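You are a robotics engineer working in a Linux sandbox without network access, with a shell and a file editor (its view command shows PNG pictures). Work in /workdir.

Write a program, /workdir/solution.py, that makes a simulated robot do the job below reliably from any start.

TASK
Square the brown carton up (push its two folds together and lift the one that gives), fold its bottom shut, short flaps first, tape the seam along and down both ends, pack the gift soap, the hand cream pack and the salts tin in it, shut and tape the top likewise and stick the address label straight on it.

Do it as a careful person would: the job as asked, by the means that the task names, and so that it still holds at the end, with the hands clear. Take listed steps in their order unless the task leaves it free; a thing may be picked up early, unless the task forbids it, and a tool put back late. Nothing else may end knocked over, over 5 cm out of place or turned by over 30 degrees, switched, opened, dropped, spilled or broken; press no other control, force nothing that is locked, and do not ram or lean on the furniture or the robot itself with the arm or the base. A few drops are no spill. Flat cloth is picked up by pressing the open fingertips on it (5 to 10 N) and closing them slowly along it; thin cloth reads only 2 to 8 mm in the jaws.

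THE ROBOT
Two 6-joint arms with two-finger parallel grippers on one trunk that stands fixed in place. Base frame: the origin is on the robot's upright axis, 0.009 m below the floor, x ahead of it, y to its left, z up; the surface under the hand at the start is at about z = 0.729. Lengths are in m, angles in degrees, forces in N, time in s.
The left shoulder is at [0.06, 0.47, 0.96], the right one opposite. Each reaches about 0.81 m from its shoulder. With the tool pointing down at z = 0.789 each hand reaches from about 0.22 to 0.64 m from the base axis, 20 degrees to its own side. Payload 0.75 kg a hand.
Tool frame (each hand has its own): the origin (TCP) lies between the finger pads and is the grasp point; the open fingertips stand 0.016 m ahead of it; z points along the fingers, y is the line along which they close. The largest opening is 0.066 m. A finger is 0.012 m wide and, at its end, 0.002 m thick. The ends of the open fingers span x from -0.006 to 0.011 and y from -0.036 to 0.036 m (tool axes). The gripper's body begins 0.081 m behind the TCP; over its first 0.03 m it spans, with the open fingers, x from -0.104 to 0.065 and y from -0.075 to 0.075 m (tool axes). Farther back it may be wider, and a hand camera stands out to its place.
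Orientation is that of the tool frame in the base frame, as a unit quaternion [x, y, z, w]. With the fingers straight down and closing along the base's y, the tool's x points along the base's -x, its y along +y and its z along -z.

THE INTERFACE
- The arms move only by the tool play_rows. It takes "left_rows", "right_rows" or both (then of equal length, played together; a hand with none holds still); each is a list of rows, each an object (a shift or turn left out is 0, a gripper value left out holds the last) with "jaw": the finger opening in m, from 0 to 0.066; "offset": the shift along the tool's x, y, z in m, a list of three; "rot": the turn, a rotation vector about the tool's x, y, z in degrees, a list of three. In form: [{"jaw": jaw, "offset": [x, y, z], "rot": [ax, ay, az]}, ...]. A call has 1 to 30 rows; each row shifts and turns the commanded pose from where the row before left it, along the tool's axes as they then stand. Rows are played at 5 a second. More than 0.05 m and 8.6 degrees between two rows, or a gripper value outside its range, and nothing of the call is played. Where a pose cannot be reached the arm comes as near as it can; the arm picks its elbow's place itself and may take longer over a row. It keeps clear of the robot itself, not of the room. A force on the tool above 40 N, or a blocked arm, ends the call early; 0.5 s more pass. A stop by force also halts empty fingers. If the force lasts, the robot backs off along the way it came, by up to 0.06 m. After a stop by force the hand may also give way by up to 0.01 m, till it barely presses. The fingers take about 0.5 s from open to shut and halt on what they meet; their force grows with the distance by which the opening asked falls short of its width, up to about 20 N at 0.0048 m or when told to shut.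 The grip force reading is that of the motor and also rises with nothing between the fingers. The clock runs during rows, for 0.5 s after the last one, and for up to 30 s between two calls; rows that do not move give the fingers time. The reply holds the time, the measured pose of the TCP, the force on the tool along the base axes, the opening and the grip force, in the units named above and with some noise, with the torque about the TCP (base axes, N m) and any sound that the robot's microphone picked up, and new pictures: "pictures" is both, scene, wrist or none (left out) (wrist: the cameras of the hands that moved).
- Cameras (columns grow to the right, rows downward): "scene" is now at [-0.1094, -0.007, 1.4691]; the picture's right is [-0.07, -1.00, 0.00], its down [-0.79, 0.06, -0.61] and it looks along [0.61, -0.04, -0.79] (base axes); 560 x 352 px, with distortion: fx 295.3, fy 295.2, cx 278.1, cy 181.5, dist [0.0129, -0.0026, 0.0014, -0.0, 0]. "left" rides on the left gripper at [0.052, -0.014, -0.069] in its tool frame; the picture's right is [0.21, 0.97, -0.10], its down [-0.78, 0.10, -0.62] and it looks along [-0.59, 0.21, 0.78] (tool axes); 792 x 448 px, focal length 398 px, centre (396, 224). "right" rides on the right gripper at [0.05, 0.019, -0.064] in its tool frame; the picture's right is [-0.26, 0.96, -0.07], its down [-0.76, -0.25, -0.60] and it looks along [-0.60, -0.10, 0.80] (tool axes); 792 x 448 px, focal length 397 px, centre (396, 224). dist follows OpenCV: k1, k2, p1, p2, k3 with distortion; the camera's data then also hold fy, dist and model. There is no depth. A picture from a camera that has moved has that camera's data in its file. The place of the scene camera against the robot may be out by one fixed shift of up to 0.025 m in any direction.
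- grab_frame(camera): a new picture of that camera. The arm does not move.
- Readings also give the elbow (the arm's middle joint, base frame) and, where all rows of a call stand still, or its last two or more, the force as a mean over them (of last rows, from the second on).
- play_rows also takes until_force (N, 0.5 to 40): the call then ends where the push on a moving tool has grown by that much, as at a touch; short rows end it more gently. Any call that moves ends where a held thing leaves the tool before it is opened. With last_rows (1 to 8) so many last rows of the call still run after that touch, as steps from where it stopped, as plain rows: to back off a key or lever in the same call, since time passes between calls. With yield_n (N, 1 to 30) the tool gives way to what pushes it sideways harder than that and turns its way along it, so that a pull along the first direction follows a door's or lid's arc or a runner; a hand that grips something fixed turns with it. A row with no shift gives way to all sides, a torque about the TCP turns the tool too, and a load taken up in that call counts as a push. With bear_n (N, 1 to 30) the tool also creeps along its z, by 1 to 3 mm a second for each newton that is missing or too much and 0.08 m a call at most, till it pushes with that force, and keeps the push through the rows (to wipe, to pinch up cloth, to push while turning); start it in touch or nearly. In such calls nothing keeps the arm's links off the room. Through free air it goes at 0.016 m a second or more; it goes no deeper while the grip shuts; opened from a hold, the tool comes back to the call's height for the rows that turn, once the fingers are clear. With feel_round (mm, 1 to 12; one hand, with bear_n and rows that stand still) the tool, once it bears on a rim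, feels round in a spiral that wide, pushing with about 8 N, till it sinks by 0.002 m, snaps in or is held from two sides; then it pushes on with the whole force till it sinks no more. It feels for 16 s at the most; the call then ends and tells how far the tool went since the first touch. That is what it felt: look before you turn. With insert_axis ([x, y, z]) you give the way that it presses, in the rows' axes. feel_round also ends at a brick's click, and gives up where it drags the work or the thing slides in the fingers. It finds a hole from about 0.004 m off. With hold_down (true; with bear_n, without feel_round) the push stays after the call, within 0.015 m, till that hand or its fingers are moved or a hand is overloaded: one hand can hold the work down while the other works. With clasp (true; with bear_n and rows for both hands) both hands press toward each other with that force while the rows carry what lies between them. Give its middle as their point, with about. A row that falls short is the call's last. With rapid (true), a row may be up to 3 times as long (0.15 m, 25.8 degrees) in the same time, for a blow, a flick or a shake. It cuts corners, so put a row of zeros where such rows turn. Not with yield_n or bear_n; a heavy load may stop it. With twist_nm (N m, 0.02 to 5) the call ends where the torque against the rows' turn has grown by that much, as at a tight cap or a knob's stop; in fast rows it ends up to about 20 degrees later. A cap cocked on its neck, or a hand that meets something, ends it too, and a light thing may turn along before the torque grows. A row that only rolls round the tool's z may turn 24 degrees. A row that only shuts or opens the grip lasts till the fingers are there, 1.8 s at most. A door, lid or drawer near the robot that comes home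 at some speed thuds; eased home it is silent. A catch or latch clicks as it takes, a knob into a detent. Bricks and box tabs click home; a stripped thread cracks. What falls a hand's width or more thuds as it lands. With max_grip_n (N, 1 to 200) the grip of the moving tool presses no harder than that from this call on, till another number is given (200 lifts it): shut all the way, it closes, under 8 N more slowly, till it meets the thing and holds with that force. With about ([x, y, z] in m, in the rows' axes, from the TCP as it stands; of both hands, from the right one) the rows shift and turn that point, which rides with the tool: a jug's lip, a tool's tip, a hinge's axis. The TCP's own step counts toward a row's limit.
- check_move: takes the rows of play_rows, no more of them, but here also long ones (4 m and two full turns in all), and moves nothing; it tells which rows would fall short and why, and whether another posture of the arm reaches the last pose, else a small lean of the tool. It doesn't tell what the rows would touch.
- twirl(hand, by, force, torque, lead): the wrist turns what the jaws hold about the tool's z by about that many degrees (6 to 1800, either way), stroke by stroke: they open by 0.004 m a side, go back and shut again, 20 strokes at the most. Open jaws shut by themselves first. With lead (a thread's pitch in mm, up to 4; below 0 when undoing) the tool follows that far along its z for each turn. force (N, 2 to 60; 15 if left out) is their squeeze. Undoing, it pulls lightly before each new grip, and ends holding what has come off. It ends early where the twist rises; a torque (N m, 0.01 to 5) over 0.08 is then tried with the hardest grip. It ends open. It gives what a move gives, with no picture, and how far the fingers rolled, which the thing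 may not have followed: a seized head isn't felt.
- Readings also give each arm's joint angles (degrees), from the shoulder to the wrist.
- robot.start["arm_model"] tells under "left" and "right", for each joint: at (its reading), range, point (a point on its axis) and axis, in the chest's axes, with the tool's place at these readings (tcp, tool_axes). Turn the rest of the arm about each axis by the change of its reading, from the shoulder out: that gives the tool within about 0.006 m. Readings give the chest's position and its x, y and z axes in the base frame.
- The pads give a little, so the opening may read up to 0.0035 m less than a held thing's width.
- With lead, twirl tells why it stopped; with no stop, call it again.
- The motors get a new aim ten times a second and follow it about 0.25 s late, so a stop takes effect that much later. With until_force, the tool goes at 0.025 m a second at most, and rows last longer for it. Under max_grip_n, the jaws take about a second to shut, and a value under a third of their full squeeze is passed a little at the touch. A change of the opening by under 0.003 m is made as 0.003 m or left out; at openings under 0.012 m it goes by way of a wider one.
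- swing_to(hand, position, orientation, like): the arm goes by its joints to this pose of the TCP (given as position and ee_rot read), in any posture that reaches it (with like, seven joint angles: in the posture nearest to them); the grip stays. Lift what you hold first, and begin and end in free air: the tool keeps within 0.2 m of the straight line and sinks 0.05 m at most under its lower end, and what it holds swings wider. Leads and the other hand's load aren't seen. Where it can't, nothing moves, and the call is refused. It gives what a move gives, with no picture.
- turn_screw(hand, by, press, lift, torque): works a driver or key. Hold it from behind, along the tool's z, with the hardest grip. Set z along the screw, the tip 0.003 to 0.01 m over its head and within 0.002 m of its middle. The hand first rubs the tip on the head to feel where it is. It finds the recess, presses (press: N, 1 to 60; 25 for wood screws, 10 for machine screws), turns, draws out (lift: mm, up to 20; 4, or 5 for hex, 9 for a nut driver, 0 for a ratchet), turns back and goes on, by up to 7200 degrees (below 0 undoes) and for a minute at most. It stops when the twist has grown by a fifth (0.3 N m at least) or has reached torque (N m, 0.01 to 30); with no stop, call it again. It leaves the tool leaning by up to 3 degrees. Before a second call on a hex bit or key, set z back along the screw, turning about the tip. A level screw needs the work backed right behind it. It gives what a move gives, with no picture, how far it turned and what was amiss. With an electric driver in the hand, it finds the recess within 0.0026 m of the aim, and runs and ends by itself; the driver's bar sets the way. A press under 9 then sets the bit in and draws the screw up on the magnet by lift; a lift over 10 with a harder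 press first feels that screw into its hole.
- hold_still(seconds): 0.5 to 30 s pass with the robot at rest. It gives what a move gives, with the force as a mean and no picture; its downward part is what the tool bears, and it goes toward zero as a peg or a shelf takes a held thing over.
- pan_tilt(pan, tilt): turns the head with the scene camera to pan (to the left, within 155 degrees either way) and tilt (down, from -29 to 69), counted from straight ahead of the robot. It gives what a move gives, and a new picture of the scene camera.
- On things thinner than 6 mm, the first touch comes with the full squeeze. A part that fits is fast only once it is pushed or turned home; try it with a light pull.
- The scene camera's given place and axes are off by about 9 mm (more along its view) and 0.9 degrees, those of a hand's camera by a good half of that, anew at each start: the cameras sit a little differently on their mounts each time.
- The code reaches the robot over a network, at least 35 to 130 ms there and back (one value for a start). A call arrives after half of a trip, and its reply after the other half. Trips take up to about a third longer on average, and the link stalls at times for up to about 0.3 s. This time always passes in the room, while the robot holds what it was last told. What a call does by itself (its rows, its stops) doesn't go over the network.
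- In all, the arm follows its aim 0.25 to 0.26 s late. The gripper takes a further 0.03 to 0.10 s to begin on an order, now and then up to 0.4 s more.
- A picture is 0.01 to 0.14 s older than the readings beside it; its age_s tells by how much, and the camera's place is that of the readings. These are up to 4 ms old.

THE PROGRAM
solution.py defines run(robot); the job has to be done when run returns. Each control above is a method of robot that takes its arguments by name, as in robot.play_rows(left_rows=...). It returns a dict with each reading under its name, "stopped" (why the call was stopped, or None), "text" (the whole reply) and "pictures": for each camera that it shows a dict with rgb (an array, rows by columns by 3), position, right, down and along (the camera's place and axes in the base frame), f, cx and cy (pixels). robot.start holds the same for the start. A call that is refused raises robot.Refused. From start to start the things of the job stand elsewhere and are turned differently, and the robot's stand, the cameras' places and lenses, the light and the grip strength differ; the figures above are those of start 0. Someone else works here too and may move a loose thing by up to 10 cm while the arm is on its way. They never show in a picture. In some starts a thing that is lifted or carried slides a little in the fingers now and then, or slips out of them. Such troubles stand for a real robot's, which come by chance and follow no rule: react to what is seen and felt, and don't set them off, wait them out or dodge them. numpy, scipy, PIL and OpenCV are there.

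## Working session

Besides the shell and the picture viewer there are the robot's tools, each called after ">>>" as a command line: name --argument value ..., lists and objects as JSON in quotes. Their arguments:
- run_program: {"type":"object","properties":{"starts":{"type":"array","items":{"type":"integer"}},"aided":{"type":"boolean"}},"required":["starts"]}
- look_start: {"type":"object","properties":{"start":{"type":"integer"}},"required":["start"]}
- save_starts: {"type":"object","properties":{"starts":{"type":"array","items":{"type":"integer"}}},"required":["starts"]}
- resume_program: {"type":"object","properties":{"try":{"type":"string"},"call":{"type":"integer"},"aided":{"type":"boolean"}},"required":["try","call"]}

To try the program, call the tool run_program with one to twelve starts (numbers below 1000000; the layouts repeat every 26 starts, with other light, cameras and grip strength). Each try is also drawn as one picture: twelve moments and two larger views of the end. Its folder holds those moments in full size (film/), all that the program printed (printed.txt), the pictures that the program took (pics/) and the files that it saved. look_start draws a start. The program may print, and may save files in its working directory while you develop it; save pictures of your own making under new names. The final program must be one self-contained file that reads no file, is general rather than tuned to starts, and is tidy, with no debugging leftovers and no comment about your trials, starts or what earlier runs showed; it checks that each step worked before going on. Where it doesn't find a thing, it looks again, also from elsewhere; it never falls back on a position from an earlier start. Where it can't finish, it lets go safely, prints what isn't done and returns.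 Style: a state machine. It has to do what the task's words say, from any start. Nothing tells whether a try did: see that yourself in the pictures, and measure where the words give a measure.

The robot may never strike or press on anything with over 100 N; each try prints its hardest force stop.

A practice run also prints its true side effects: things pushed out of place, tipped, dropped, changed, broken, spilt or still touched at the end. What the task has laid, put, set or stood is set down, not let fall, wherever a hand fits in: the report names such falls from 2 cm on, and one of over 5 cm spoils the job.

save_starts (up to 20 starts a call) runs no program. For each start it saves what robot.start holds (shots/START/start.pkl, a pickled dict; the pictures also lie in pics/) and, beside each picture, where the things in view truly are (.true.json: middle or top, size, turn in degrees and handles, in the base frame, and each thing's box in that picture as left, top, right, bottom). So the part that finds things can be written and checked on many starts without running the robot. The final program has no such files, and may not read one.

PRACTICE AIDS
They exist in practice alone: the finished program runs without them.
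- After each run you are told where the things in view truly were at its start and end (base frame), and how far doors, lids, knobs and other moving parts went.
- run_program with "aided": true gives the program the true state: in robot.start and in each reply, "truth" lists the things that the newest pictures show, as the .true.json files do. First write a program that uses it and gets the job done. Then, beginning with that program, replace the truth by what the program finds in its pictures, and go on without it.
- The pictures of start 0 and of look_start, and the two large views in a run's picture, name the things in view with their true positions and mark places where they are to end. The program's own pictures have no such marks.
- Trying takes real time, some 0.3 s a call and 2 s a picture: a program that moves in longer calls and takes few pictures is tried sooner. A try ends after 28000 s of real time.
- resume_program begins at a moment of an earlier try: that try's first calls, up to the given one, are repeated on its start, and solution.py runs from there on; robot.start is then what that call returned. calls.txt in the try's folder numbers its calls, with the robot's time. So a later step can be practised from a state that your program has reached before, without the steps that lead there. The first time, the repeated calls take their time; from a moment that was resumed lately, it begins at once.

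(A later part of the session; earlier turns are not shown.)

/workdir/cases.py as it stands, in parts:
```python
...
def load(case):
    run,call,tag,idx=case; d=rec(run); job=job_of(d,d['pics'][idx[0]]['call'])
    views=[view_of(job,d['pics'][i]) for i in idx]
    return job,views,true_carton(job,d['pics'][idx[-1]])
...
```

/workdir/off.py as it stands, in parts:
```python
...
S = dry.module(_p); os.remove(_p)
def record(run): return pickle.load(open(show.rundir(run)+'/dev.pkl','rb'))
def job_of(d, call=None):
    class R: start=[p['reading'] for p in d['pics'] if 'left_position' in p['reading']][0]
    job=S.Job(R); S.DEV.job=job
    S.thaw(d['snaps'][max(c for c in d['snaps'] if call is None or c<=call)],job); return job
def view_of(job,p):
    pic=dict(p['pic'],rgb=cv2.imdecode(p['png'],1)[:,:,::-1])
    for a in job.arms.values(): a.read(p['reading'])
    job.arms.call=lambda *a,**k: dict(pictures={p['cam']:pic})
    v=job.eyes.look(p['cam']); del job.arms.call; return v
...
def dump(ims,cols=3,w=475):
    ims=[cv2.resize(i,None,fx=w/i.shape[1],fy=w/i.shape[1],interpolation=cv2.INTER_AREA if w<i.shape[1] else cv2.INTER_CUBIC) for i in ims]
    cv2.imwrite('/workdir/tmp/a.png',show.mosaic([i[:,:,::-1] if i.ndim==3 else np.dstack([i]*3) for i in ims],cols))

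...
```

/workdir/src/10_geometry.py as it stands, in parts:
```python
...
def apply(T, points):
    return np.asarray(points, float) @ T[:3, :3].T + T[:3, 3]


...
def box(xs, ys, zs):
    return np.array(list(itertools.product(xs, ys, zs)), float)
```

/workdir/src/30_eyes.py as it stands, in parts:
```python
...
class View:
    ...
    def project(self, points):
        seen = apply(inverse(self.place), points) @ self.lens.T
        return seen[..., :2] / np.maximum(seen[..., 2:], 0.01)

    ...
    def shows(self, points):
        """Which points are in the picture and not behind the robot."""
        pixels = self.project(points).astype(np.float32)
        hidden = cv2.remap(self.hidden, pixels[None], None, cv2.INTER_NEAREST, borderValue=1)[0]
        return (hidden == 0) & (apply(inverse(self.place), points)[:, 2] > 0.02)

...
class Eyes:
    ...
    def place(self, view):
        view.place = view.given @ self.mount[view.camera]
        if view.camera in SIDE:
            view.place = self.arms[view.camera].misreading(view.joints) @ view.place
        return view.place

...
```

```bash
cd /workdir && sed -n 601,900p src/60_job.py; cat dev/harness.py
```

```text
                arms.move({"right": down}, speed=max(0.03, up))
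                DEV.log("down %.0f" % (1e3 * arm_height()))  #D
                if arm_height() > 0.01:
                    break
            arms.press({"right": NO_PUSH})
            arms.grip("right", 0.05, rows=2)
            if shortfall < 0.015:
                self.gun_home = None
            arms.move({"right": [down @ pose(GUN_WAY_OUT), shifted(down, GUN_HOVER)]}, speed=0.08)
        return "take_gun" if self.flaps_held else "check_tape"

    def check_tape(self):
        """Sees that the tape runs all along the seam and down both ends."""
        self.stand_back()
        carton = self.see_carton("left", "right")
        views = self.look("left", "scene")
        self.arms.glide({"right": self.watching("right", carton.middle, 0.7, 0.3, 0.26)})
        bare = bare_length(views + self.look("right"), carton)
        self.stand_back("right")
        DEV.log("bare", bare)  #D
        if bare < 0.015:
            self.steps_done = 4 if self.packed else 2
            return "take_label" if self.packed else "turn_over"
        if not self.see_carton("left", "right", flaps=(LEFT, RIGHT)).shut:
            return "fold_long_flaps"
        self.carton = carton
        self.arms.glide({"left": self.astride(0.035, 0.07)}, jaws={"left": 0.055})
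        self.hold_flaps()
        return "take_gun"

    # ------------------------------------------------------------ packing

    def turn_over(self):
        """Clasps the long walls and rolls the carton onto its bottom: the left hand turns it, the right one is the pivot."""
        arms = self.arms
        self.stand_back()
        carton = self.see_carton("left", "right")
        across = carton.place[:3, 1]
        start = carton.middle - 0.015 * EZ
        end = self.work_place(vec(0.38, 0.005, 0), 0.18) + (self.table + TALL / 2 + CARD + 0.015) * EZ
        high = vec(*end[:2], self.table + 0.185)

        def clasp(middle, gap, dip, roll):
            poses = {}
            for hand, slant, spun in (("left", dip, roll), ("right", 28, 180)):
                out = SIDE[hand] * across
                axes = turn(np.cross(out, EZ), slant) @ turn(across, spun) @ tool_axes(-out, np.cross(EZ, out))
                poses[hand] = placed(middle + (SHORT / 2 + CARD + gap + 0.007 * sin(slant)) * out, axes, TIP)
            return poses

        arms.glide(clasp(start + 0.1 * EZ, 0.04, 20, 0), like={"right": PIVOT_POSTURE})
        arms.move(clasp(start, 0.012, 11, 0), speed=0.08, jaws={"left": OPEN, "right": 0.0})
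        arms.settle(dict.fromkeys(SIDE, DESCENT))
        self.confirm_carton()
        self.maybe = [Carton(pose(end - 0.015 * EZ, carton.place[:3, :3]), 180 - carton.angle, [[90] * 4, [0] * 4])]
        arms.move(clasp(start, -0.001, 11, 0), speed=0.02)
        arms.press({hand: -SIDE[hand] * 11 * across for hand in SIDE}, rows=6)
        DEV.st("clasp"); DEV.state("")  #D
        arms.move(clasp(start + 0.02 * EZ, -0.001, 6, 0), speed=0.04)
        arms.move(clasp(high, -0.001, 0, 0), speed=0.05)
        DEV.st("lift"); DEV.state("")  #D
        for roll in (-90, -180):
            arms.move(clasp(high, -0.001, 0, roll), turning=30)
            DEV.st("roll")  #D
        arms.move(clasp(end + 0.02 * EZ, -0.001, 9, -180), speed=0.05)
        DEV.st("low"); DEV.state("")  #D
        arms.move(clasp(end - 0.004 * EZ, -0.001, 9, -180), speed=0.03)
        arms.press(dict.fromkeys(SIDE, NO_PUSH), rows=6)
        DEV.st("down"); DEV.state("")  #D
        arms.move(clasp(end + 0.02 * EZ, 0.025, 12, -180), speed=0.05)
        arms.move(clasp(end + 0.16 * EZ, 0.07, 30, -180), jaws={"right": OPEN})
        self.carton, self.maybe = self.maybe[0], [carton]
        return "review"

    def next_good(self):
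        return next((name for name in BERTHS if name not in self.packed), None)

    def take_good(self):
        """Picks the next of the goods up, with a last look from just above it."""
        arms, name = self.arms, self.next_good()
        self.stand_back()
        self.see_carton("left", "right")
        self.look_down({"left": self.goods[name].middle})
        views = self.look("left", "scene")
        for other in BERTHS:
            if other not in self.packed:
                self.see_good(views, other)
        grasp = self.grasp_of(name)
        arms.glide({"left": within_reach("left", shifted(grasp, 0.09 * EZ))})
        arms.move({"left": shifted(grasp, 0.035 * EZ)}, speed=0.08)
        arms.settle({"left": DESCENT})
        good, filled = measure_good(views, self.eyes.look("left"), name, self.goods[name])
        DEV.log("shift", fmt(good.middle - self.goods[name].middle, 1, 1e3), "%.2f" % filled)  #D
        if filled < 0.6:
            arms.move({"left": within_reach("left", shifted(grasp, 0.15 * EZ))})
            return "take_good"
        grasp = self.taken_from = shifted(grasp, good.middle - self.goods[name].middle)
        self.goods[name] = good
        arms.move({"left": [shifted(grasp, 0.03 * EZ), grasp]}, speed=0.03)
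        opening = arms.grip("left", 0.0, rows=3, max_grip_n=GOODS_GRIP)
        DEV.good(name, "shut")  #D
        if abs(opening - good.size[1]) > 0.007:
            arms.grip("left", OPEN, rows=2)
            raise Trouble(f"the fingers have not closed on the {name}")
        arms.move({"left": [shifted(grasp, 0.03 * EZ), within_reach("left", shifted(grasp, 0.09 * EZ))]}, speed=0.08, push={"left": EZ})
        self.check_held(name)
        return "put_good"

    def check_held(self, name):
        if self.arms["left"].opening < self.goods[name].size[1] - 0.01:
            raise Trouble(f"the {name} has slipped out of the fingers")

    def put_good(self):
        """Sets it down in the carton. The hand slants so that its body passes between the flaps."""
        arms, name = self.arms, self.next_good()
        x, y, way, slant = BERTHS[name]

        def at(x_share, y_share, up):
            floor = pose((*self.carton.middle[:2], self.table + 2 * CARD + self.goods[name].size[2]), self.carton.place[:3, :3])
            return floor @ pose((x_share * x, y_share * y, up), tool_axes(lean(level(way), slant), level(way + 90)))

        arms.glide({"left": shifted(at(0, 1, 0.22), 0.25 * EY)})
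        self.see_carton("right")
        self.check_held(name)
        arms.glide({"left": within_reach("left", at(0.5, 0.3, 0.2))})
        arms.move({"left": [at(0.6, 0.3, 0.155), at(0.7, 0.9, 0.13), at(0.85, 0.9, 0.09), at(0.95, 0.9, 0.045)]}, speed=0.06)
        arms.settle({"left": DESCENT})
        DEV.good(name, "in"); DEV.st("")  #D
        arms.move({"left": at(1, 1, 0)}, speed=0.03, push={"left": NO_PUSH})
        DEV.good(name, "down"); DEV.st(""); DEV.state("", ["left"])  #D
        self.check_held(name)
        arms.grip("left", min(OPEN, arms["left"].opening + 0.012), rows=2)
        self.packed.append(name)
        arms.move({"left": [at(1, 1, 0.03), at(0.85, 1, 0.09), within_reach("left", at(0.6, 1, 0.19))]}, speed=0.07)
        arms.grip("left", OPEN, max_grip_n=200)
        DEV.good(name, "left")  #D
        return "take_good" if self.next_good() else "check_goods"

    def check_goods(self):
        """Looks into the carton, and beside it for what does not show there."""
        floor = vec(*self.carton.middle[:2], self.table + 2 * CARD)
        self.arms.glide({"left": self.watching("left", floor, 0.0, 0.06, 0.4)}, jaws={"left": OPEN})
        views = self.look("left")
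        for name, good in list(self.goods.items()):
            support = find_good(views, name, good.size, floor, (0.16, 0.12), good.lying)[1]
            DEV.log("inside", name, "%.2f" % support)  #D
            if name not in self.packed and support > 0.5:
                self.packed.append(name)
            elif name in self.packed and support < 0.15:
                self.look_down({"left": good.middle})
                with contextlib.suppress(Trouble):
                    self.see_good(self.look("left", "scene"), name)
                    self.packed.remove(name)
        if self.next_good():
            return "take_good"
        self.steps_done = 3
        return "fold_short_flaps"

    def grasp_of(self, name):
        """The grasp near the top of one of the goods that is best to reach and keeps the fingers off the others."""
        good, options = self.goods[name], []
        others = [other for other_name, other in self.goods.items() if other is not good and other_name not in self.packed]
        tin, slant = name == TIN and not good.lying, BERTHS[name][3]
        for side, skew, less in itertools.product(range(0, 360, 30 if tin else 180), (0, -10, 10), (0, 14)):
            way = heading(good.place[:, 0]) + side
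            p = good.middle + (good.size[2] / 2 - 0.004) * EZ + (-0.006 if tin else 0.004) * level(way)
            T = pose(p, tool_axes(lean(level(way + skew), slant - less), level(way + skew + 90)))
            room = min([other.gap(apply(T, [TIP + 0.04 * EY, TIP - 0.04 * EY])) for other in others] + [0.015, trunk_gap(T) - 0.01])
            for low, high in zip(postures("left", T, 4), postures("left", shifted(T, 0.09 * EZ), 4)):
                options.append((min(joint_margin(low) + 25, abs(low[4]), abs(high[4]), 25) + 2000 * room - 0.02 * abs(low[5]) - abs(skew) - 0.7 * less, T))
        if not options:
            raise Trouble(f"the {name} is out of reach")
        return max(options, key=lambda option: option[0])[1]

    # ------------------------------------------------------------ the label

    def take_label(self):
        """Pinches the corner that overhangs the feeder and peels the label off."""
        arms = self.arms
        self.look_down({"right": self.board.middle})
        self.see_board()
        label = self.board.place @ LABEL_ON_BOARD
        at = lambda back, shift=0: label @ placed(LABEL_PINCH + shift - back * self.label_way, tool_axes(lean(self.label_way, 72), EZ), TIP)
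        for way in range(78, 100, 2):
            self.label_way = level(way)
            if trunk_gap(at(0.04, -0.02 * EZ)) > 0.008:
                break
        arms.glide({"right": at(0.05, 0.08 * EZ)}, like={"right": LEVEL_POSTURE}, jaws={"right": 0.03})
        DEV.snap("right", "high")  #D
        arms.move({"right": at(0.04, 0.004 * EZ)}, speed=0.06)
        arms.settle({"right": DESCENT})
        DEV.snap("right", "hover")  #D
        arms.move({"right": at(0)}, speed=0.03)
        arms.grip("right", 0.0, rows=3)
        arms.move({"right": [at(0, shift) for shift in ((-0.01, 0, 0.01), (-0.02, 0, 0.04), (-0.02, 0, 0.12))]}, speed=0.04)
        DEV.label("up")  #D
        return "bring_label"

    def with_label(self, up, pitch, back=0.0):
        way = self.label_way
        return self.carton.top() @ placed(LABEL_PLACE + LABEL_PINCH + up * EZ - back * way, turn(EY, pitch) @ tool_axes(way, EZ), TIP)

    def bring_label(self):
        arms, at = self.arms, self.with_label
        self.stand_back("left")
        self.see_carton("left")
        arms.glide({"right": at(0.13, 12, 0.04)}, like={"right": LEVEL_POSTURE})
        arms.move({"right": [at(0.09, 12), at(0.06, 10)]}, speed=0.06)
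        arms.settle({"right": DESCENT})
        DEV.label("hover")  #D
        return "lay_label"

    def dab(self, x, y):
        """Lifts the left fingertips and presses them on another place of the carton's top."""
        arms, over = self.arms, lambda z: on_top(self.carton.top(), x, y, z, -70, 45)
        arms.press({"left": NO_PUSH}, rows=2)
        arms.move({"left": [shifted(arms["left"].aim, 0.01 * EZ), over(0.012), over(0.002)]}, speed=0.06, least=2)
        arms.press({"left": -6 * EZ}, rows=3)

    def lay_label(self):
        """Lays the label along the right flap, far end first; the left hand holds it while the right one lets go."""
        arms, at = self.arms, self.with_label
        arms.move({"right": [at(0.035, 10, -0.003), at(0.012, 20)]}, speed=0.02)
        DEV.label("low")  #D
        arms.glide({"left": on_top(self.carton.top(), *(LABEL_PLACE + (0.045, 0, 0.07)), -70, 45)}, jaws={"left": 0.0})
        for x in (0.045, 0.02, -0.005):
            self.dab(LABEL_PLACE[0] + x, LABEL_PLACE[1])
        DEV.label("held")  #D
        arms.play({"right": [at(0.019, 20)] * 3}, jaws={"right": 0.016})
        arms.move({"right": shifted(at(0.014, 20), -0.04 * EY)}, speed=0.015)
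        arms.move({"right": [shifted(at(0.014, 20), away) for away in ((0.02, -0.08, 0.05), (0.06, -0.14, 0.13))]}, speed=0.08)
        arms.move({"left": shifted(arms["left"].aim, 0.08 * EZ)}, speed=0.06, push={"left": NO_PUSH})
        DEV.label("laid")  #D
        return "press_label"

    def press_label(self):
        """Sees where the label has come to lie, and dabs it down all over."""
        arms = self.arms
        self.stand_back()
        top = self.see_carton("left", "right").top()
        label, _, support = find_label(self.look("left", "right", "scene"), top)
        DEV.found("address label", label, support)  #D
        if support < 0.6:
            return "take_label" if self.visits["take_label"] < 3 else self.give_up()
        label = inverse(top) @ label
        arms.glide({"left": on_top(top, *label[:2, 3], 0.07, -70, 45)}, jaws={"left": 0.0})
        for x in (0.05, 0.03, 0.01, -0.01, -0.03, -0.05):
            for y in (0.024, -0.024):
                self.dab(*apply(label, (x, y, 0))[:2])
            self.see_carton("right")
        arms.move({"left": shifted(arms["left"].aim, 0.08 * EZ)}, speed=0.06, push={"left": NO_PUSH})
        DEV.label("end")  #D
        skew = abs(wrap(heading(label[:, 0]), 90))
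        if skew > 10:
            print(f"Not done: the label is {skew:.0f} degrees from straight")
        self.steps_done = 5
        return "tidy_up"

    def tidy_up(self):
        self.stand_back()
        if self.gun_home is not None and np.linalg.norm((self.gun - self.gun_home)[:3, 3]) > 0.02:
            self.slide_gun(self.gun_home)
            return "tidy_up"
        return None


def run(robot):
    Job(robot).work()


# ================================================================ development harness (not in the final program)
import sys, pickle, os, traceback, time, base64, zlib, copy


def freeze(o):
    if isinstance(o, View): return None
    if isinstance(o, Arms): return ("@Arms", {h: freeze(a) for h, a in o.items()}, o.heard)
    if type(o).__module__ == Job.__module__ and hasattr(o, "__dict__"):
        return ("@obj", type(o).__name__, {k: freeze(v) for k, v in vars(o).items() if not (k in ("arms", "eyes") and not isinstance(o, Job))})
    if isinstance(o, dict): return {k: freeze(v) for k, v in o.items()}
    if isinstance(o, list): return [freeze(v) for v in o]
    return copy.deepcopy(o)


def thaw(o, job):
    if isinstance(o, tuple) and len(o) and isinstance(o[0], str) and o[0] == "@Arms":
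        for h, a in o[1].items(): vars(job.arms[h]).update(a[2])
        job.arms.heard = o[2]
        return job.arms
    if isinstance(o, tuple) and len(o) and isinstance(o[0], str) and o[0] == "@obj":
        x = job if o[1] == "Job" else job.eyes if o[1] == "Eyes" else object.__new__(globals()[o[1]])
        vars(x).update({k: thaw(v, job) for k, v in o[2].items()})
        return x
    if isinstance(o, dict): return {k: thaw(v, job) for k, v in o.items()}
    if isinstance(o, list): return [thaw(v, job) for v in o]
    return o


def fmt(v, n=0, k=1):
    return ",".join("%.*f" % (n, x * k) for x in np.ravel(v))


class Dev:
    def __init__(self):
        self.rec, self.lines, self.pics, self.calls, self.truth, self.fresh, self.keep, self.job, self.snaps = [], [], [], 0, {}, {}, {}, None, {}
        self.now = {}; self.keep['held'] = np.eye(4), 0

    def __getattr__(self, name):
        return lambda *a, **k: None

    def wrap(self, robot):
        dev = self

        class W:
            Refused = robot.Refused
            start = robot.start

            def __getattr__(self, name):
                def call(**kw):
                    dev.calls += 1
                    try:
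                        r = getattr(robot, name)(**kw)
                    except robot.Refused as e:
                        dev.log("REFUSED", name, e)
                        raise
                    dev.seen(r)
                    dev.rec.append(dict(call=dev.calls, what=(name, {k: len(v) if k.endswith("_rows") else v for k, v in kw.items()}), state=dev.job and dev.job.state,
                                        reply={k: v for k, v in r.items() if k not in ("pictures", "text") or k == "text" and r.get("stopped")}))
                    if dev.job:
                        for h, a in dev.job.arms.items():
                            if h + "_position" in r: a.read(r)
                        dev.mark()
                    if r.get("heard") and str(r["heard"]).strip("[]', rip"): dev.log("heard", r["heard"])
                    if r.get("stopped"): dev.log("STOPPED", r["stopped"])
                    return r
                return call
        self.robot = W()
        self.seen(robot.start)
        return self.robot

    def trouble(self):
        self.log("TROUBLE", " ".join("%s:%d" % (f.name, f.lineno) for f in traceback.extract_tb(sys.exc_info()[2])[1:]), repr(sys.exc_info()[1]))
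        if globals().get("DRY") or self.job.troubles >= 4: raise Halt()

    def mark(self):
        self.snaps[self.calls] = freeze(self.job)

    def seen(self, r):
        self.now = {**self.now, **r}
        if r.get("truth"):
            self.fresh = {t["name"]: t for t in r["truth"]}
            self.truth.update(self.fresh)
        for cam, p in (r.get("pictures") or {}).items():
            self.pics.append(dict(call=self.calls, cam=cam, tag=self.job.state if self.job else "", truth=dict(self.truth), fresh=list(self.fresh),
                                  reading={k: v for k, v in self.now.items() if k not in ("pictures", "truth", "text", "arm_model")},
                                  png=cv2.imencode(".png", p["rgb"][:, :, ::-1])[1], pic={k: v for k, v in p.items() if k != "rgb"}))

    def log(self, *a):
        with np.printoptions(precision=4, suppress=True, linewidth=200):
            self.lines.append("[%d] " % self.calls + " ".join(("%.4f" % x if isinstance(x, float) else str(x)) for x in a))

    def snap(self, cam="scene", tag=""):
        v = self.job.eyes.look(cam)
        self.pics[-1]["tag"] += ":" + tag
        return v

    def state(self, tag, hands=("left", "right")):
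        for h in hands:
            a = self.job.arms[h]; M = a.pose
            self.log(tag, h[0], "p", fmt(M[:3, 3], 0, 1e3), "e", fmt((M - a.aim)[:3, 3], 1, 1e3), "r", fmt(rotvec(M[:3, :3] @ a.aim[:3, :3].T)),
                     "F", fmt(self.now[h + "_contact_force"]), "j%.1f" % (a.opening * 1000))

    def save(self):
        pickle.dump(dict(rec=self.rec, pics=self.pics, snaps=self.snaps, keep=self.keep, truth0=RESUME["truth"] if RESUME else {}), open("dev.pkl", "wb"))
        open("log.txt", "w").write("\n".join(self.lines) + "\n")


DEV = Dev()


class Halt(BaseException):
    pass


def enter(job):
    DEV.mark()
    DEV.log("==", job.state, "t=%.0f" % DEV.now.get("time_s", 0))
    if job.state in STOP and DEV.rec: raise Halt()


def run(robot):
    if RESUME:
        DEV.calls = RESUME["call"]; DEV.truth = dict(RESUME["truth"])
    robot = DEV.wrap(robot)
    try:
        if RESUME: robot.start = DEV.now = {**RESUME["reading"], **robot.start}
        job = DEV.job = Job(robot)
        if RESUME:
            thaw(RESUME["job"], job)
            job.state = FIRST or job.state; job.visits = collections.Counter(job.visits)
        if hasattr(job, "work"):
            job.work()
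        else:
            while job.state:
                enter(job); job.visits[job.state] += 1
                job.state = getattr(job, job.state)()
    except Halt:
        pass
    except Exception:
        DEV.log("TROUBLE", " ".join("%s:%d" % (f.name, f.lineno) for f in traceback.extract_tb(sys.exc_info()[2])[1:]), repr(sys.exc_info()[1]))
        print("ERR")
    DEV.save()
```

```bash
cd /workdir && ls runs | tail -3 && cat ed.py | head -50 && cat dev/aid.py | cut -c1-220 | head -90 && (python3 -m pyflakes solution.py 2>&1 | head; awk 'length>140' solution.py | wc -l; awk 'length>120' solution.py | wc -l)
```

```text
083_start22
083_start25
083_start58
"""helpers for editing src: put(file, 'def name', text) replaces a def/class block; sub(file, old, new)"""
import re, glob
def path(f): return glob.glob('/workdir/src/%s*' % f)[0] if str(f)[0].isdigit() else '/workdir/' + f
def sub(f, old, new, n=1):
    p = path(f); s = open(p).read(); assert s.count(old) == n or (n == 0 and old in s), (s.count(old), old); open(p, 'w').write(s.replace(old, new))
def put(f, text, after=None):
    """replaces the def of the same name and indent (first line of text), or adds it after another def / at the end"""
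    p = path(f); L = open(p).read().split('\n'); text = text.strip('\n')
    m = re.search(r'^( *)(def|class) (\w+)', text, re.M); ind = m.group(1)
    def span(name):
        for i, l in enumerate(L):
            if re.match(r'%s(def|class) %s\b' % (ind, name), l):
                j = i + 1
                while j < len(L) and (not L[j].strip() or L[j].startswith(ind + ' ')): j += 1
                while not L[j - 1].strip(): j -= 1
                while L[i - 1].startswith(ind + '@'): i -= 1
                return i, j
    s = span(m.group(3)); gap = [''] * (1 if ind else 2)
    if s: L[s[0]:s[1]] = text.split('\n')
    elif after: j = span(after)[1]; L[j:j] = gap + text.split('\n')
    else:
        while not L[-1].strip(): L.pop()
        L += gap + text.split('\n') + ['']
    open(p, 'w').write('\n'.join(L))
def puts(f, text, after=None):
    ind = re.search(r'^( *)(def|class) ', text, re.M).group(1)
    for part in re.split(r'\n\n+(?=%s(?:def|class|@)\b)' % ind, text.strip('\n')):
        put(f, part, after); after = re.search(r'(?:def|class) (\w+)', part).group(1)
def drop(f, name, ind='    '):
    put(f, '%sdef %s(): @@DROP' % (ind, name)); p = path(f); s = open(p).read()
    open(p, 'w').write(re.sub(r'\n\n+ *def \w+\(\): @@DROP', '', s))


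# ---------------- truth in place of perception
def tr(name):
    return DEV.truth.get(name) or DEV.truth.get("brown carton " + name)


def true_carton(like, truth=None, fresh=None):
    truth = truth or DEV.truth; fresh = {k: truth[k] for k in (fresh or DEV.fresh)}
    if sum("wall" in k for k in fresh) == 0: fresh = truth
    g = lambda n: fresh.get("brown carton " + n)
    a = np.mean([180 - g(n)["now"] if n == "back wall" else g(n)["now"] for n in ("left wall", "right wall", "back wall") if g(n)])
    M = Carton(np.eye(4), a); c = M.corners(); P, Q = [], []
    for side, (n, corner) in enumerate((("left", 1), ("back", 2), ("right", 3), ("front", None))):
        w = g(n + " wall") or (fresh.get("brown carton") if n == "front" else None)
        if w:
            P.append((c[side] + c[(side + 1) % 4]) / 2 - CARD / 2 * M.hinge(side)[:3, 0]); Q.append(w["centre"])
            if corner:
                for e in (-0.1, 0.1):
                    P.append(c[corner] + e * EZ); Q.append(np.array(w["pivot"]) - e * np.array(w["axis"]))
    P, Q = np.array(P), np.array(Q); R = Rotation.align_vectors(Q - Q.mean(0), P - P.mean(0))[0].as_matrix()
    M.place = pose(Q.mean(0) - R @ P.mean(0), R)
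    options = [Carton(M.place @ pose(R=F), b) for F, b in ((np.eye(3), a), (turn(EZ, 180), a), (turn(EX, 180), 180 - a), (turn(EY, 180), 180 - a))]
    C = max(options, key=lambda C: np.trace(C.place[:3, :3].T @ like.place[:3, :3])) if like else options[0]
    for side, n in enumerate(("left", "back", "right", "front")):
        for end, e in enumerate(("bottom", "top")):
            f = truth.get("brown carton %s %s flap" % (n, e))
            if f:
                k = min(itertools.product(range(2), range(4)), key=lambda k: np.linalg.norm((C.hinge(k[1], k[0]) - M.hinge(side, end))[:3, 3]))
                C.flaps[k] = f["now"]
    return C


def describe(C):
    z = C.place[:3, 2]; tilt = math.degrees(math.acos(min(1, np.abs(C.place[2, :3]).max())))
    return "%s y%.0f t%.0f a%.0f" % (fmt(C.middle, 0, 1e3), heading(C.place[:, 0]), tilt, C.angle) + (" FLNR " + fmt(C.flaps[UPPER]) if np.abs(C.flaps[UPPER]).max() > 3 else "")


def st(tag):
    DEV.snap("scene", tag)
    DEV.log(tag, describe(true_carton(DEV.job.carton)))


def true_gun(job):
    g = DEV.fresh.get("red tape gun")
    if not g: return None
    G = job.arms["right"].pose @ inverse(GUN_GRASP)
    a = unit(G[:3, :3] @ vec(-0.094, -0.018, 0)); b = unit(np.array(g["handles"][0]) - g["centre"])
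    return pose(g["centre"] + job.bias, spin(np.degrees(np.cross(a, b))) @ G[:3, :3])


def gun(tag):
    job = DEV.job; G = true_gun(job); a = job.arms["right"]; D = GUN_GRASP @ inverse(a.pose) @ G
    DEV.log(tag, "roller", fmt(apply(inverse(job.carton.top()) @ G, ROLLER), 0, 1e3), "slip", fmt(apply(D, GUN_GRASP[:3, 3]) - GUN_GRASP[:3, 3], 0, 1e3), fmt(rotvec(D[:3, :3])), "err", fmt(apply(inverse(job.carton.top())


def good(name, tag):
    job = DEV.job; DEV.snap("left", tag); t = tr(name); a = job.arms["left"]; c = t["centre"] + job.bias
    DEV.log(name[:5], tag, "hand", fmt(apply(inverse(a.pose), c), 0, 1e3), "box", fmt(apply(inverse(job.carton.place), c)[:2], 0, 1e3), "foot %.0f" % (1e3 * (t["foot_top_z"][0] + job.bias[2] - job.table)), "tilt", t.get(


def label(tag):
    job = DEV.job; DEV.snap("scene", tag); t = tr("address label"); top = job.carton.top()
    DEV.log(tag, fmt(apply(inverse(top), t["centre"] + job.bias), 0, 1e3), "yaw %.0f" % wrap(t["yaw"] + 90 - heading(top[:, 0]), 180), "tilt", t.get("tilt"), "z", fmt(t["foot_top_z"] + job.bias[2] - top[2, 3], 0, 1e3), d
    for h in SIDE: DEV.snap(h, tag)


def gauge():
    job = DEV.job; DEV.snap("scene"); job.bias = job.carton.middle - true_carton(job.carton).middle


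def found(name, place, support, size=None):
    t = tr(name)
    DEV.log("found", name[-9:], fmt(place[:3, 3] - t["centre"] - DEV.job.bias, 0, 1e3), "%.0f" % wrap(heading(place[:, 0]) - t.get("yaw", 0), 90), "%.2f" % support, fmt(size - t["size"], 0, 1e3) if size is not None else 


def seen_carton(support):
    C = DEV.job.carton; T = true_carton(C)
    DEV.log("seen", describe(C), "err", fmt(C.middle - T.middle - DEV.job.bias, 0, 1e3), fmt([heading(C.place[:, 0]) - heading(T.place[:, 0]), C.angle - T.angle, np.abs(C.flaps - T.flaps).max()]), "%.2f" % support)


DEV.label = label; DEV.st = st; DEV.gun = gun; DEV.good = good; DEV.gauge = gauge; DEV.found = found; DEV.carton = seen_carton
python3.13: No module named pyflakes
16
108
```

```bash
cd /workdir && for s in 14 17 18 21 22; do grep -h -B2 "RESYNC" runs/083_start$s/log.txt | cut -c1-150 | head -8; echo; done
```

```text
[406] == put_good t=579
[410] seen 386,5,780 y-24 t0 a88 FLNR 1,4,4,-3 err 1,2,1 0,1,4 0.81
[411] RESYNC left 0.2,0.1,-1.8,0.3,1.2,0.9

[408] == put_good t=563
[411] seen 385,2,769 y-27 t0 a87 err 1,-1,1 -0,-0,2 0.83
[412] RESYNC left 0.4,-1.5,1.9,-0.0,-1.0,-0.4
--
[488] == fold_short_flaps t=691
[492] seen 385,3,768 y-26 t0 a88 err 1,-0,0 0,0,1 0.82
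[500] RESYNC right -1.7,0.8,-0.3,0.3,-1.3,-4.8

[335] taped 403,-19,852 y-26 t0 a92 FLNR 90,90,90,90
[337] == return_gun t=436
[338] RESYNC right 0.3,-0.3,0.6,-2.1,0.0,1.9

[492] == fold_short_flaps t=695
[496] seen 385,3,783 y-24 t0 a87 err -0,-0,-0 -0,-0,1 0.82
[504] RESYNC right -1.3,1.1,-0.9,0.1,-0.2,-4.3

[343] taped 393,-13,839 y-25 t0 a93 FLNR 90,90,92,90
[345] == return_gun t=471
[346] RESYNC right 0.5,-0.1,0.6,-3.3,-0.5,3.5
--
[416] == put_good t=591
[419] seen 384,4,769 y-25 t0 a88 err -0,1,-1 0,0,1 0.84
[420] RESYNC left 0.1,-1.4,1.8,-0.4,-0.5,-0.3
```

```bash
cd /workdir && grep -h -A12 "== take_label" runs/083_start14/log.txt | cut -c1-160; cat mos.py | head -30; cat vd.py; cat off.py | head -60
```

```text
[714] == take_label t=1026
[717] found ape board 3,2,-3 -0 0.63 
[721] settle r p 539,-443,818 e -0.7,-0.4,3.0 r 0,-0,0 F -12,4,7 j29.7
[722] settle r p 542,-444,815 e 2.5,-0.9,0.0 r -0,-0,-0 F 0,-1,3 j29.7
[723] settled r p 539,-442,816 e -1.3,0.7,1.0 r 0,0,-0 F -12,4,6 j29.7
[728] up 308,-258,70 yaw 31 tilt 32 z 40,99 390,-14,776 y-24 
[730] == bring_label t=1054
[733] seen 390,-13,779 y-25 t0 a87 FLNR 90,90,90,90 err 0,1,0 -0,-1,0 0.55
[736] settle r p 325,-58,892 e -0.7,-1.9,0.2 r 0,0,0 F -2,-7,7 j0.0
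[737] settled r p 326,-56,892 e 0.1,0.1,0.2 r 0,-0,0 F -3,-7,8 j0.0
[738] hover 3,-36,37 yaw 4 tilt 29 z 11,63 390,-14,776 y-24 
[740] == lay_label t=1070
[742] low 7,-33,9 yaw 2 tilt 7 z -1,19 390,-14,776 y-24 
"""mos.py [-c cols] [-s scale] run:start/call[/x0,y0,x1,y1] ...: pictures by call number from several runs -> tmp/a.png"""
import show, sys, cv2, argparse, pickle, functools
ap = argparse.ArgumentParser(); ap.add_argument('w', nargs='+'); ap.add_argument('-c', type=int, default=3); ap.add_argument('-s', type=float, default=0.6); a = ap.parse_args()
load = functools.lru_cache(None)(lambda r: pickle.load(open(show.rundir(r) + '/dev.pkl', 'rb')))
ims = []
for w in a.w:
    r, calls, *crop = w.split('/')
    for c in calls.split(','):
        if c.startswith('f'):
            import glob; im = cv2.imread(sorted(glob.glob(show.rundir(r) + '/film/*.png'))[int(c[1:])]); p = dict(cam='f', tag='')
        else:
            p = min(load(r)['pics'], key=lambda p: abs(p['call'] - int(c))); im = cv2.imdecode(p['png'], 1); c = str(p['call'])
            if p['cam'] != 'scene' and p['pic']['down'][2] > 0: im = im[::-1, ::-1]
        if crop or p['cam'] == 'scene':
            x0, y0, x1, y1 = map(int, (crop or ['160,90,424,239'])[0].split(',')); im = im[y0:y1, x0:x1]
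        f = 792 * a.s / im.shape[1]; im = cv2.resize(im, None, fx=f, fy=f, interpolation=cv2.INTER_AREA if f < 1 else cv2.INTER_CUBIC)
        t = '%s/%s %s %s' % (r, c, p['cam'][0], p['tag']); cv2.putText(im, t, (3, 14), 0, 0.5, (0, 0, 0), 3); cv2.putText(im, t, (3, 14), 0, 0.5, (0, 255, 255), 1); ims.append(im)
cv2.imwrite('/workdir/tmp/a.png', show.mosaic(ims, a.c))
"""vd.py RUN[:start]: per start one row: bottom tape unrolled, top tape unrolled, final top (label)"""
from off import *
import glob, multiprocessing
def unrolled(V, C, step=.00125):
    top=C.top(); parts=[]
    for P,sz in ((top@S.pose((-.1135,0,-.04),S.turn(S.EY,-90)),.08),(top,.2275),(top@S.pose((.1135,0,-.04),S.turn(S.EY,90)),.08)):
        G=S.apply(P,S.box(np.linspace(-sz/2,sz/2,5),(-.05,0,.05),[0]))
        def q(v):
            d=v.place[:3,3]-P[:3,3]; return max(0,S.unit(d)@P[:3,2])*v.shows(G).mean()**3/np.linalg.norm(d)
        v=max(V,key=q); parts+= [v.flatten(v.rgb,P,(sz,.16),step)[::-1]]; parts.append(0*parts[-1][:,:1])
    return np.hstack(parts)
def row(dn):
    d=pickle.load(open(dn+'/dev.pkl','rb')); L=open(dn+'/log.txt').read().splitlines(); out=[]
    calls=[int(l[1:l.index(']')]) for l in L if '] bare' in l]
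    turn=[int(l[1:l.index(']')]) for l in L if '== turn_over' in l]+[1e9]
    for cs in ([c for c in calls if c<=turn[0]],[c for c in calls if c>turn[0]]):
        if cs:
            job=job_of(d,cs[-1]); out.append(unrolled([view_of(job,p) for p in d['pics'] if cs[-1]-8<=p['call']<=cs[-1]],job.carton))
    job=job_of(d); P=d['pics'][-8:]; V=[view_of(job,p) for p in P if p['call']>P[-1]['call']-9]
    C=S.find_carton(V,job.carton,[job.carton.place])[0]
    out.append(unrolled(V,C)[:,:313])
    im=np.zeros((130,950,3),np.uint8); r=np.hstack(out); im[:r.shape[0],:r.shape[1]]=r[:130,:950]
    cv2.putText(im,dn.split('start')[1],(2,14),0,.5,(0,255,0),1); return im
if __name__=='__main__':
    D=[]
    for a in sys.argv[1:]:
        n,_,st=a.partition(':'); D+=sorted(glob.glob('/workdir/runs/%03d_start%s'%(int(n),st or '*')),key=lambda d:int(d.split('start')[1]))
    cv2.imwrite('/workdir/tmp/a.png',np.vstack(multiprocessing.Pool(2).map(row,D))[:,:,::-1])
"""offline helpers: the program's module, and views of a recorded run placed by that run's calibration"""
import sys; sys.path.insert(0,'/workdir')
import show, pickle, subprocess, numpy as np, cv2, dry, os
np.set_printoptions(precision=4, suppress=True, linewidth=180)
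_p='/workdir/tmp/_off%d.py'%os.getpid()
subprocess.run(['/workdir/mk.py','-o',_p]+(['aid'] if os.path.exists('/workdir/dev/aid.py') else []),check=True)
S = dry.module(_p); os.remove(_p)
def record(run): return pickle.load(open(show.rundir(run)+'/dev.pkl','rb'))
def job_of(d, call=None):
    class R: start=[p['reading'] for p in d['pics'] if 'left_position' in p['reading']][0]
    job=S.Job(R); S.DEV.job=job
    S.thaw(d['snaps'][max(c for c in d['snaps'] if call is None or c<=call)],job); return job
def view_of(job,p):
    pic=dict(p['pic'],rgb=cv2.imdecode(p['png'],1)[:,:,::-1])
    for a in job.arms.values(): a.read(p['reading'])
    job.arms.call=lambda *a,**k: dict(pictures={p['cam']:pic})
    v=job.eyes.look(p['cam']); del job.arms.call; return v
def pic(d,call): return min(d['pics'],key=lambda p:abs(p['call']-call))
def dump(ims,cols=3,w=475):
    ims=[cv2.resize(i,None,fx=w/i.shape[1],fy=w/i.shape[1],interpolation=cv2.INTER_AREA if w<i.shape[1] else cv2.INTER_CUBIC) for i in ims]
    cv2.imwrite('/workdir/tmp/a.png',show.mosaic([i[:,:,::-1] if i.ndim==3 else np.dstack([i]*3) for i in ims],cols))

def draw(v,shape,col=(0,255,0),im=None,z=1):
    if im is None: im=cv2.resize(v.rgb,None,fx=z,fy=z,interpolation=cv2.INTER_CUBIC)
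    z=im.shape[1]/v.rgb.shape[1]; a,b,t,sp=S.edge_pieces(shape,v); C=S.corners_of(shape)
    P=[(v.project(C[a]*(1-u)+C[b]*u)+0.5)*z-0.5 for u in (t-sp/4,t+sp/4)]
    for p,q in zip(*P): cv2.line(im,tuple((p*16).astype(int)),tuple((q*16).astype(int)),col,1,cv2.LINE_AA,4)
    return im
def crop(v,im,shape,m=0.1,asp=1.5):
    z=im.shape[1]/v.rgb.shape[1]; P=np.clip(v.project(S.corners_of(shape)),0,v.rgb.shape[1::-1])*z; c=(P.min(0)+P.max(0))/2; w=max(np.ptp(P[:,0]),np.ptp(P[:,1])*asp,20)*(1+m)
    return cv2.getRectSubPix(im,(int(w),int(w/asp)),tuple(np.round(c)))
def true_carton(job,p):
    C=S.true_carton(job.carton,p['truth'],p['fresh']); C.place=S.shifted(C.place,job.bias); return C
```

```bash
cd /workdir && ./py - <<'E'
from off import *
ims=[]
for s in (14,17,18,19):
    d=record('83:%d'%s)
    for tag in ('take_label:up','bring_label:hover'):
        for p in d['pics']:
            if p['tag']==tag and p['cam']=='right':
                ims.append(cv2.imdecode(p['png'],1)[:,:,::-1])
    p=[p for p in d['pics'] if p['tag']=='bring_label:hover' and p['cam']=='left'][0]
    ims.append(cv2.imdecode(p['png'],1)[:,:,::-1])
dump(ims,3,420)
E
```

```text
(no output)
```

View /workdir/tmp/a.png

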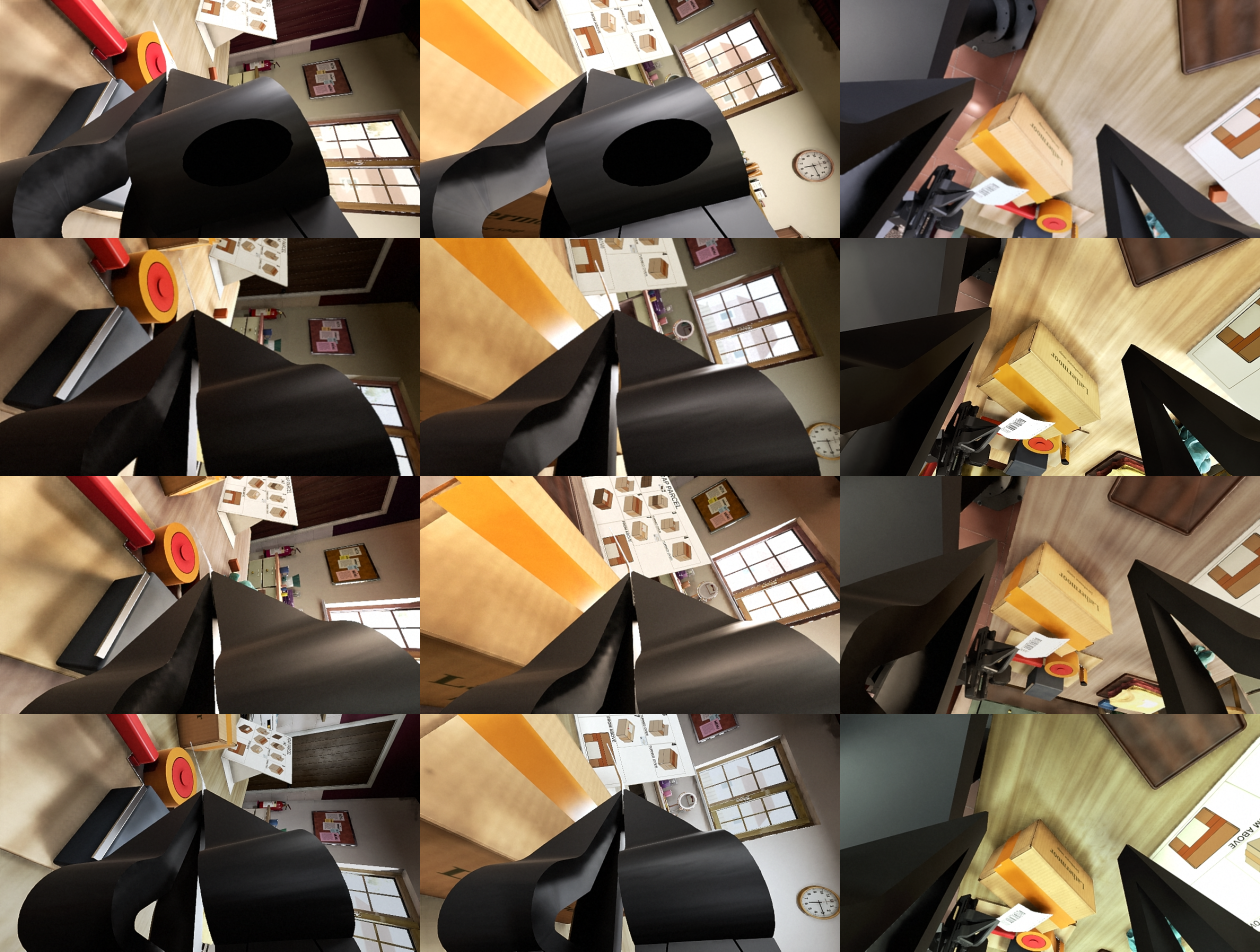

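```bash
cd /workdir && ./py - <<'E'
from off import *
import glob
for dn in sorted(glob.glob('runs/08[0-3]_start*')):
    try: d=pickle.load(open(dn+'/dev.pkl','rb'))
    except Exception: continue
    P=[p for p in d['pics'] if p['tag'].startswith('take_label')]
    if not any(p['tag'].endswith(':up') for p in P): continue
    job=job_of(d,P[-1]['call']); out=[]
    pts=S.apply(job.board.place@S.LABEL_ON_BOARD,S.box(np.linspace(-0.02,0.04,7),np.linspace(-0.025,0.025,5),[0]))
    for p in P:
        if p['cam']=='left': continue
        v=view_of(job,p); ok=v.shows(pts); c,r=v.project(pts[ok]).astype(int).T
        out.append('%s%s %d %s'%(p['cam'][0],p['tag'][10:13],ok.sum(),'%.0f'%np.median(v.rgb[r,c].min(1)) if ok.any() else '-'))
    print(dn[6:],' | '.join(out))
E
```

```text
80_start49 r 35 216 | s 35 247 | r:hi 11 235 | r:ho 9 234 | s:up 35 77 | r:up 7 75
81_start20 r 35 223 | s 35 231 | r:hi 18 227 | r:ho 9 198 | s:up 35 97 | r:up 1 92
81_start53 r 35 239 | s 35 228 | r:hi 17 239 | r:ho 16 250 | s:up 35 110 | r:up 2 70
81_start54 r 35 219 | s 35 253 | r:hi 12 254 | r:ho 32 249 | s:up 35 96 | r:up 5 101
81_start55 r 35 254 | s 35 247 | r:hi 15 242 | r:ho 23 249 | s:up 35 113 | r:up 3 44
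81_start60 r 35 242 | s 35 236 | r:hi 14 254 | r:ho 18 251 | s:up 35 138 | r:up 2 128
81_start62 r 35 239 | s 35 255 | r:hi 14 254 | r:ho 27 254 | s:up 35 102 | r:up 4 100
81_start65 r 35 244 | s 35 250 | r:hi 23 248 | r:ho 3 248 | s:up 35 98 | r:up 2 70
83_start14 r 35 255 | s 35 238 | r:hi 17 254 | r:ho 0 - | s:up 35 141 | r:up 0 -
83_start17 r 35 255 | s 35 228 | r:hi 18 253 | r:ho 15 254 | s:up 35 83 | r:up 2 70
83_start18 r 35 253 | s 35 223 | r:hi 21 247 | r:ho 18 254 | s:up 35 99 | r:up 3 104
83_start19 r 35 233 | s 35 251 | r:hi 23 249 | r:ho 12 232 | s:up 35 111 | r:up 2 71
83_start21 r 35 236 | s 35 229 | r:hi 17 220 | r:ho 6 232 | s:up 35 97 | r:up 5 80
83_start22 r 35 249 | s 35 245 | r:hi 20 232 | r:ho 5 243 | s:up 35 70 | r:up 1 73
83_start25 r 35 244 | s 35 230 | r:hi 21 254 | r:ho 2 251 | s:up 35 108 | r:up 1 86
83_start58 r 35 254 | s 35 254 | r:hi 29 248 | r:ho 3 247 | s:up 35 119 | r:up 0 -
```

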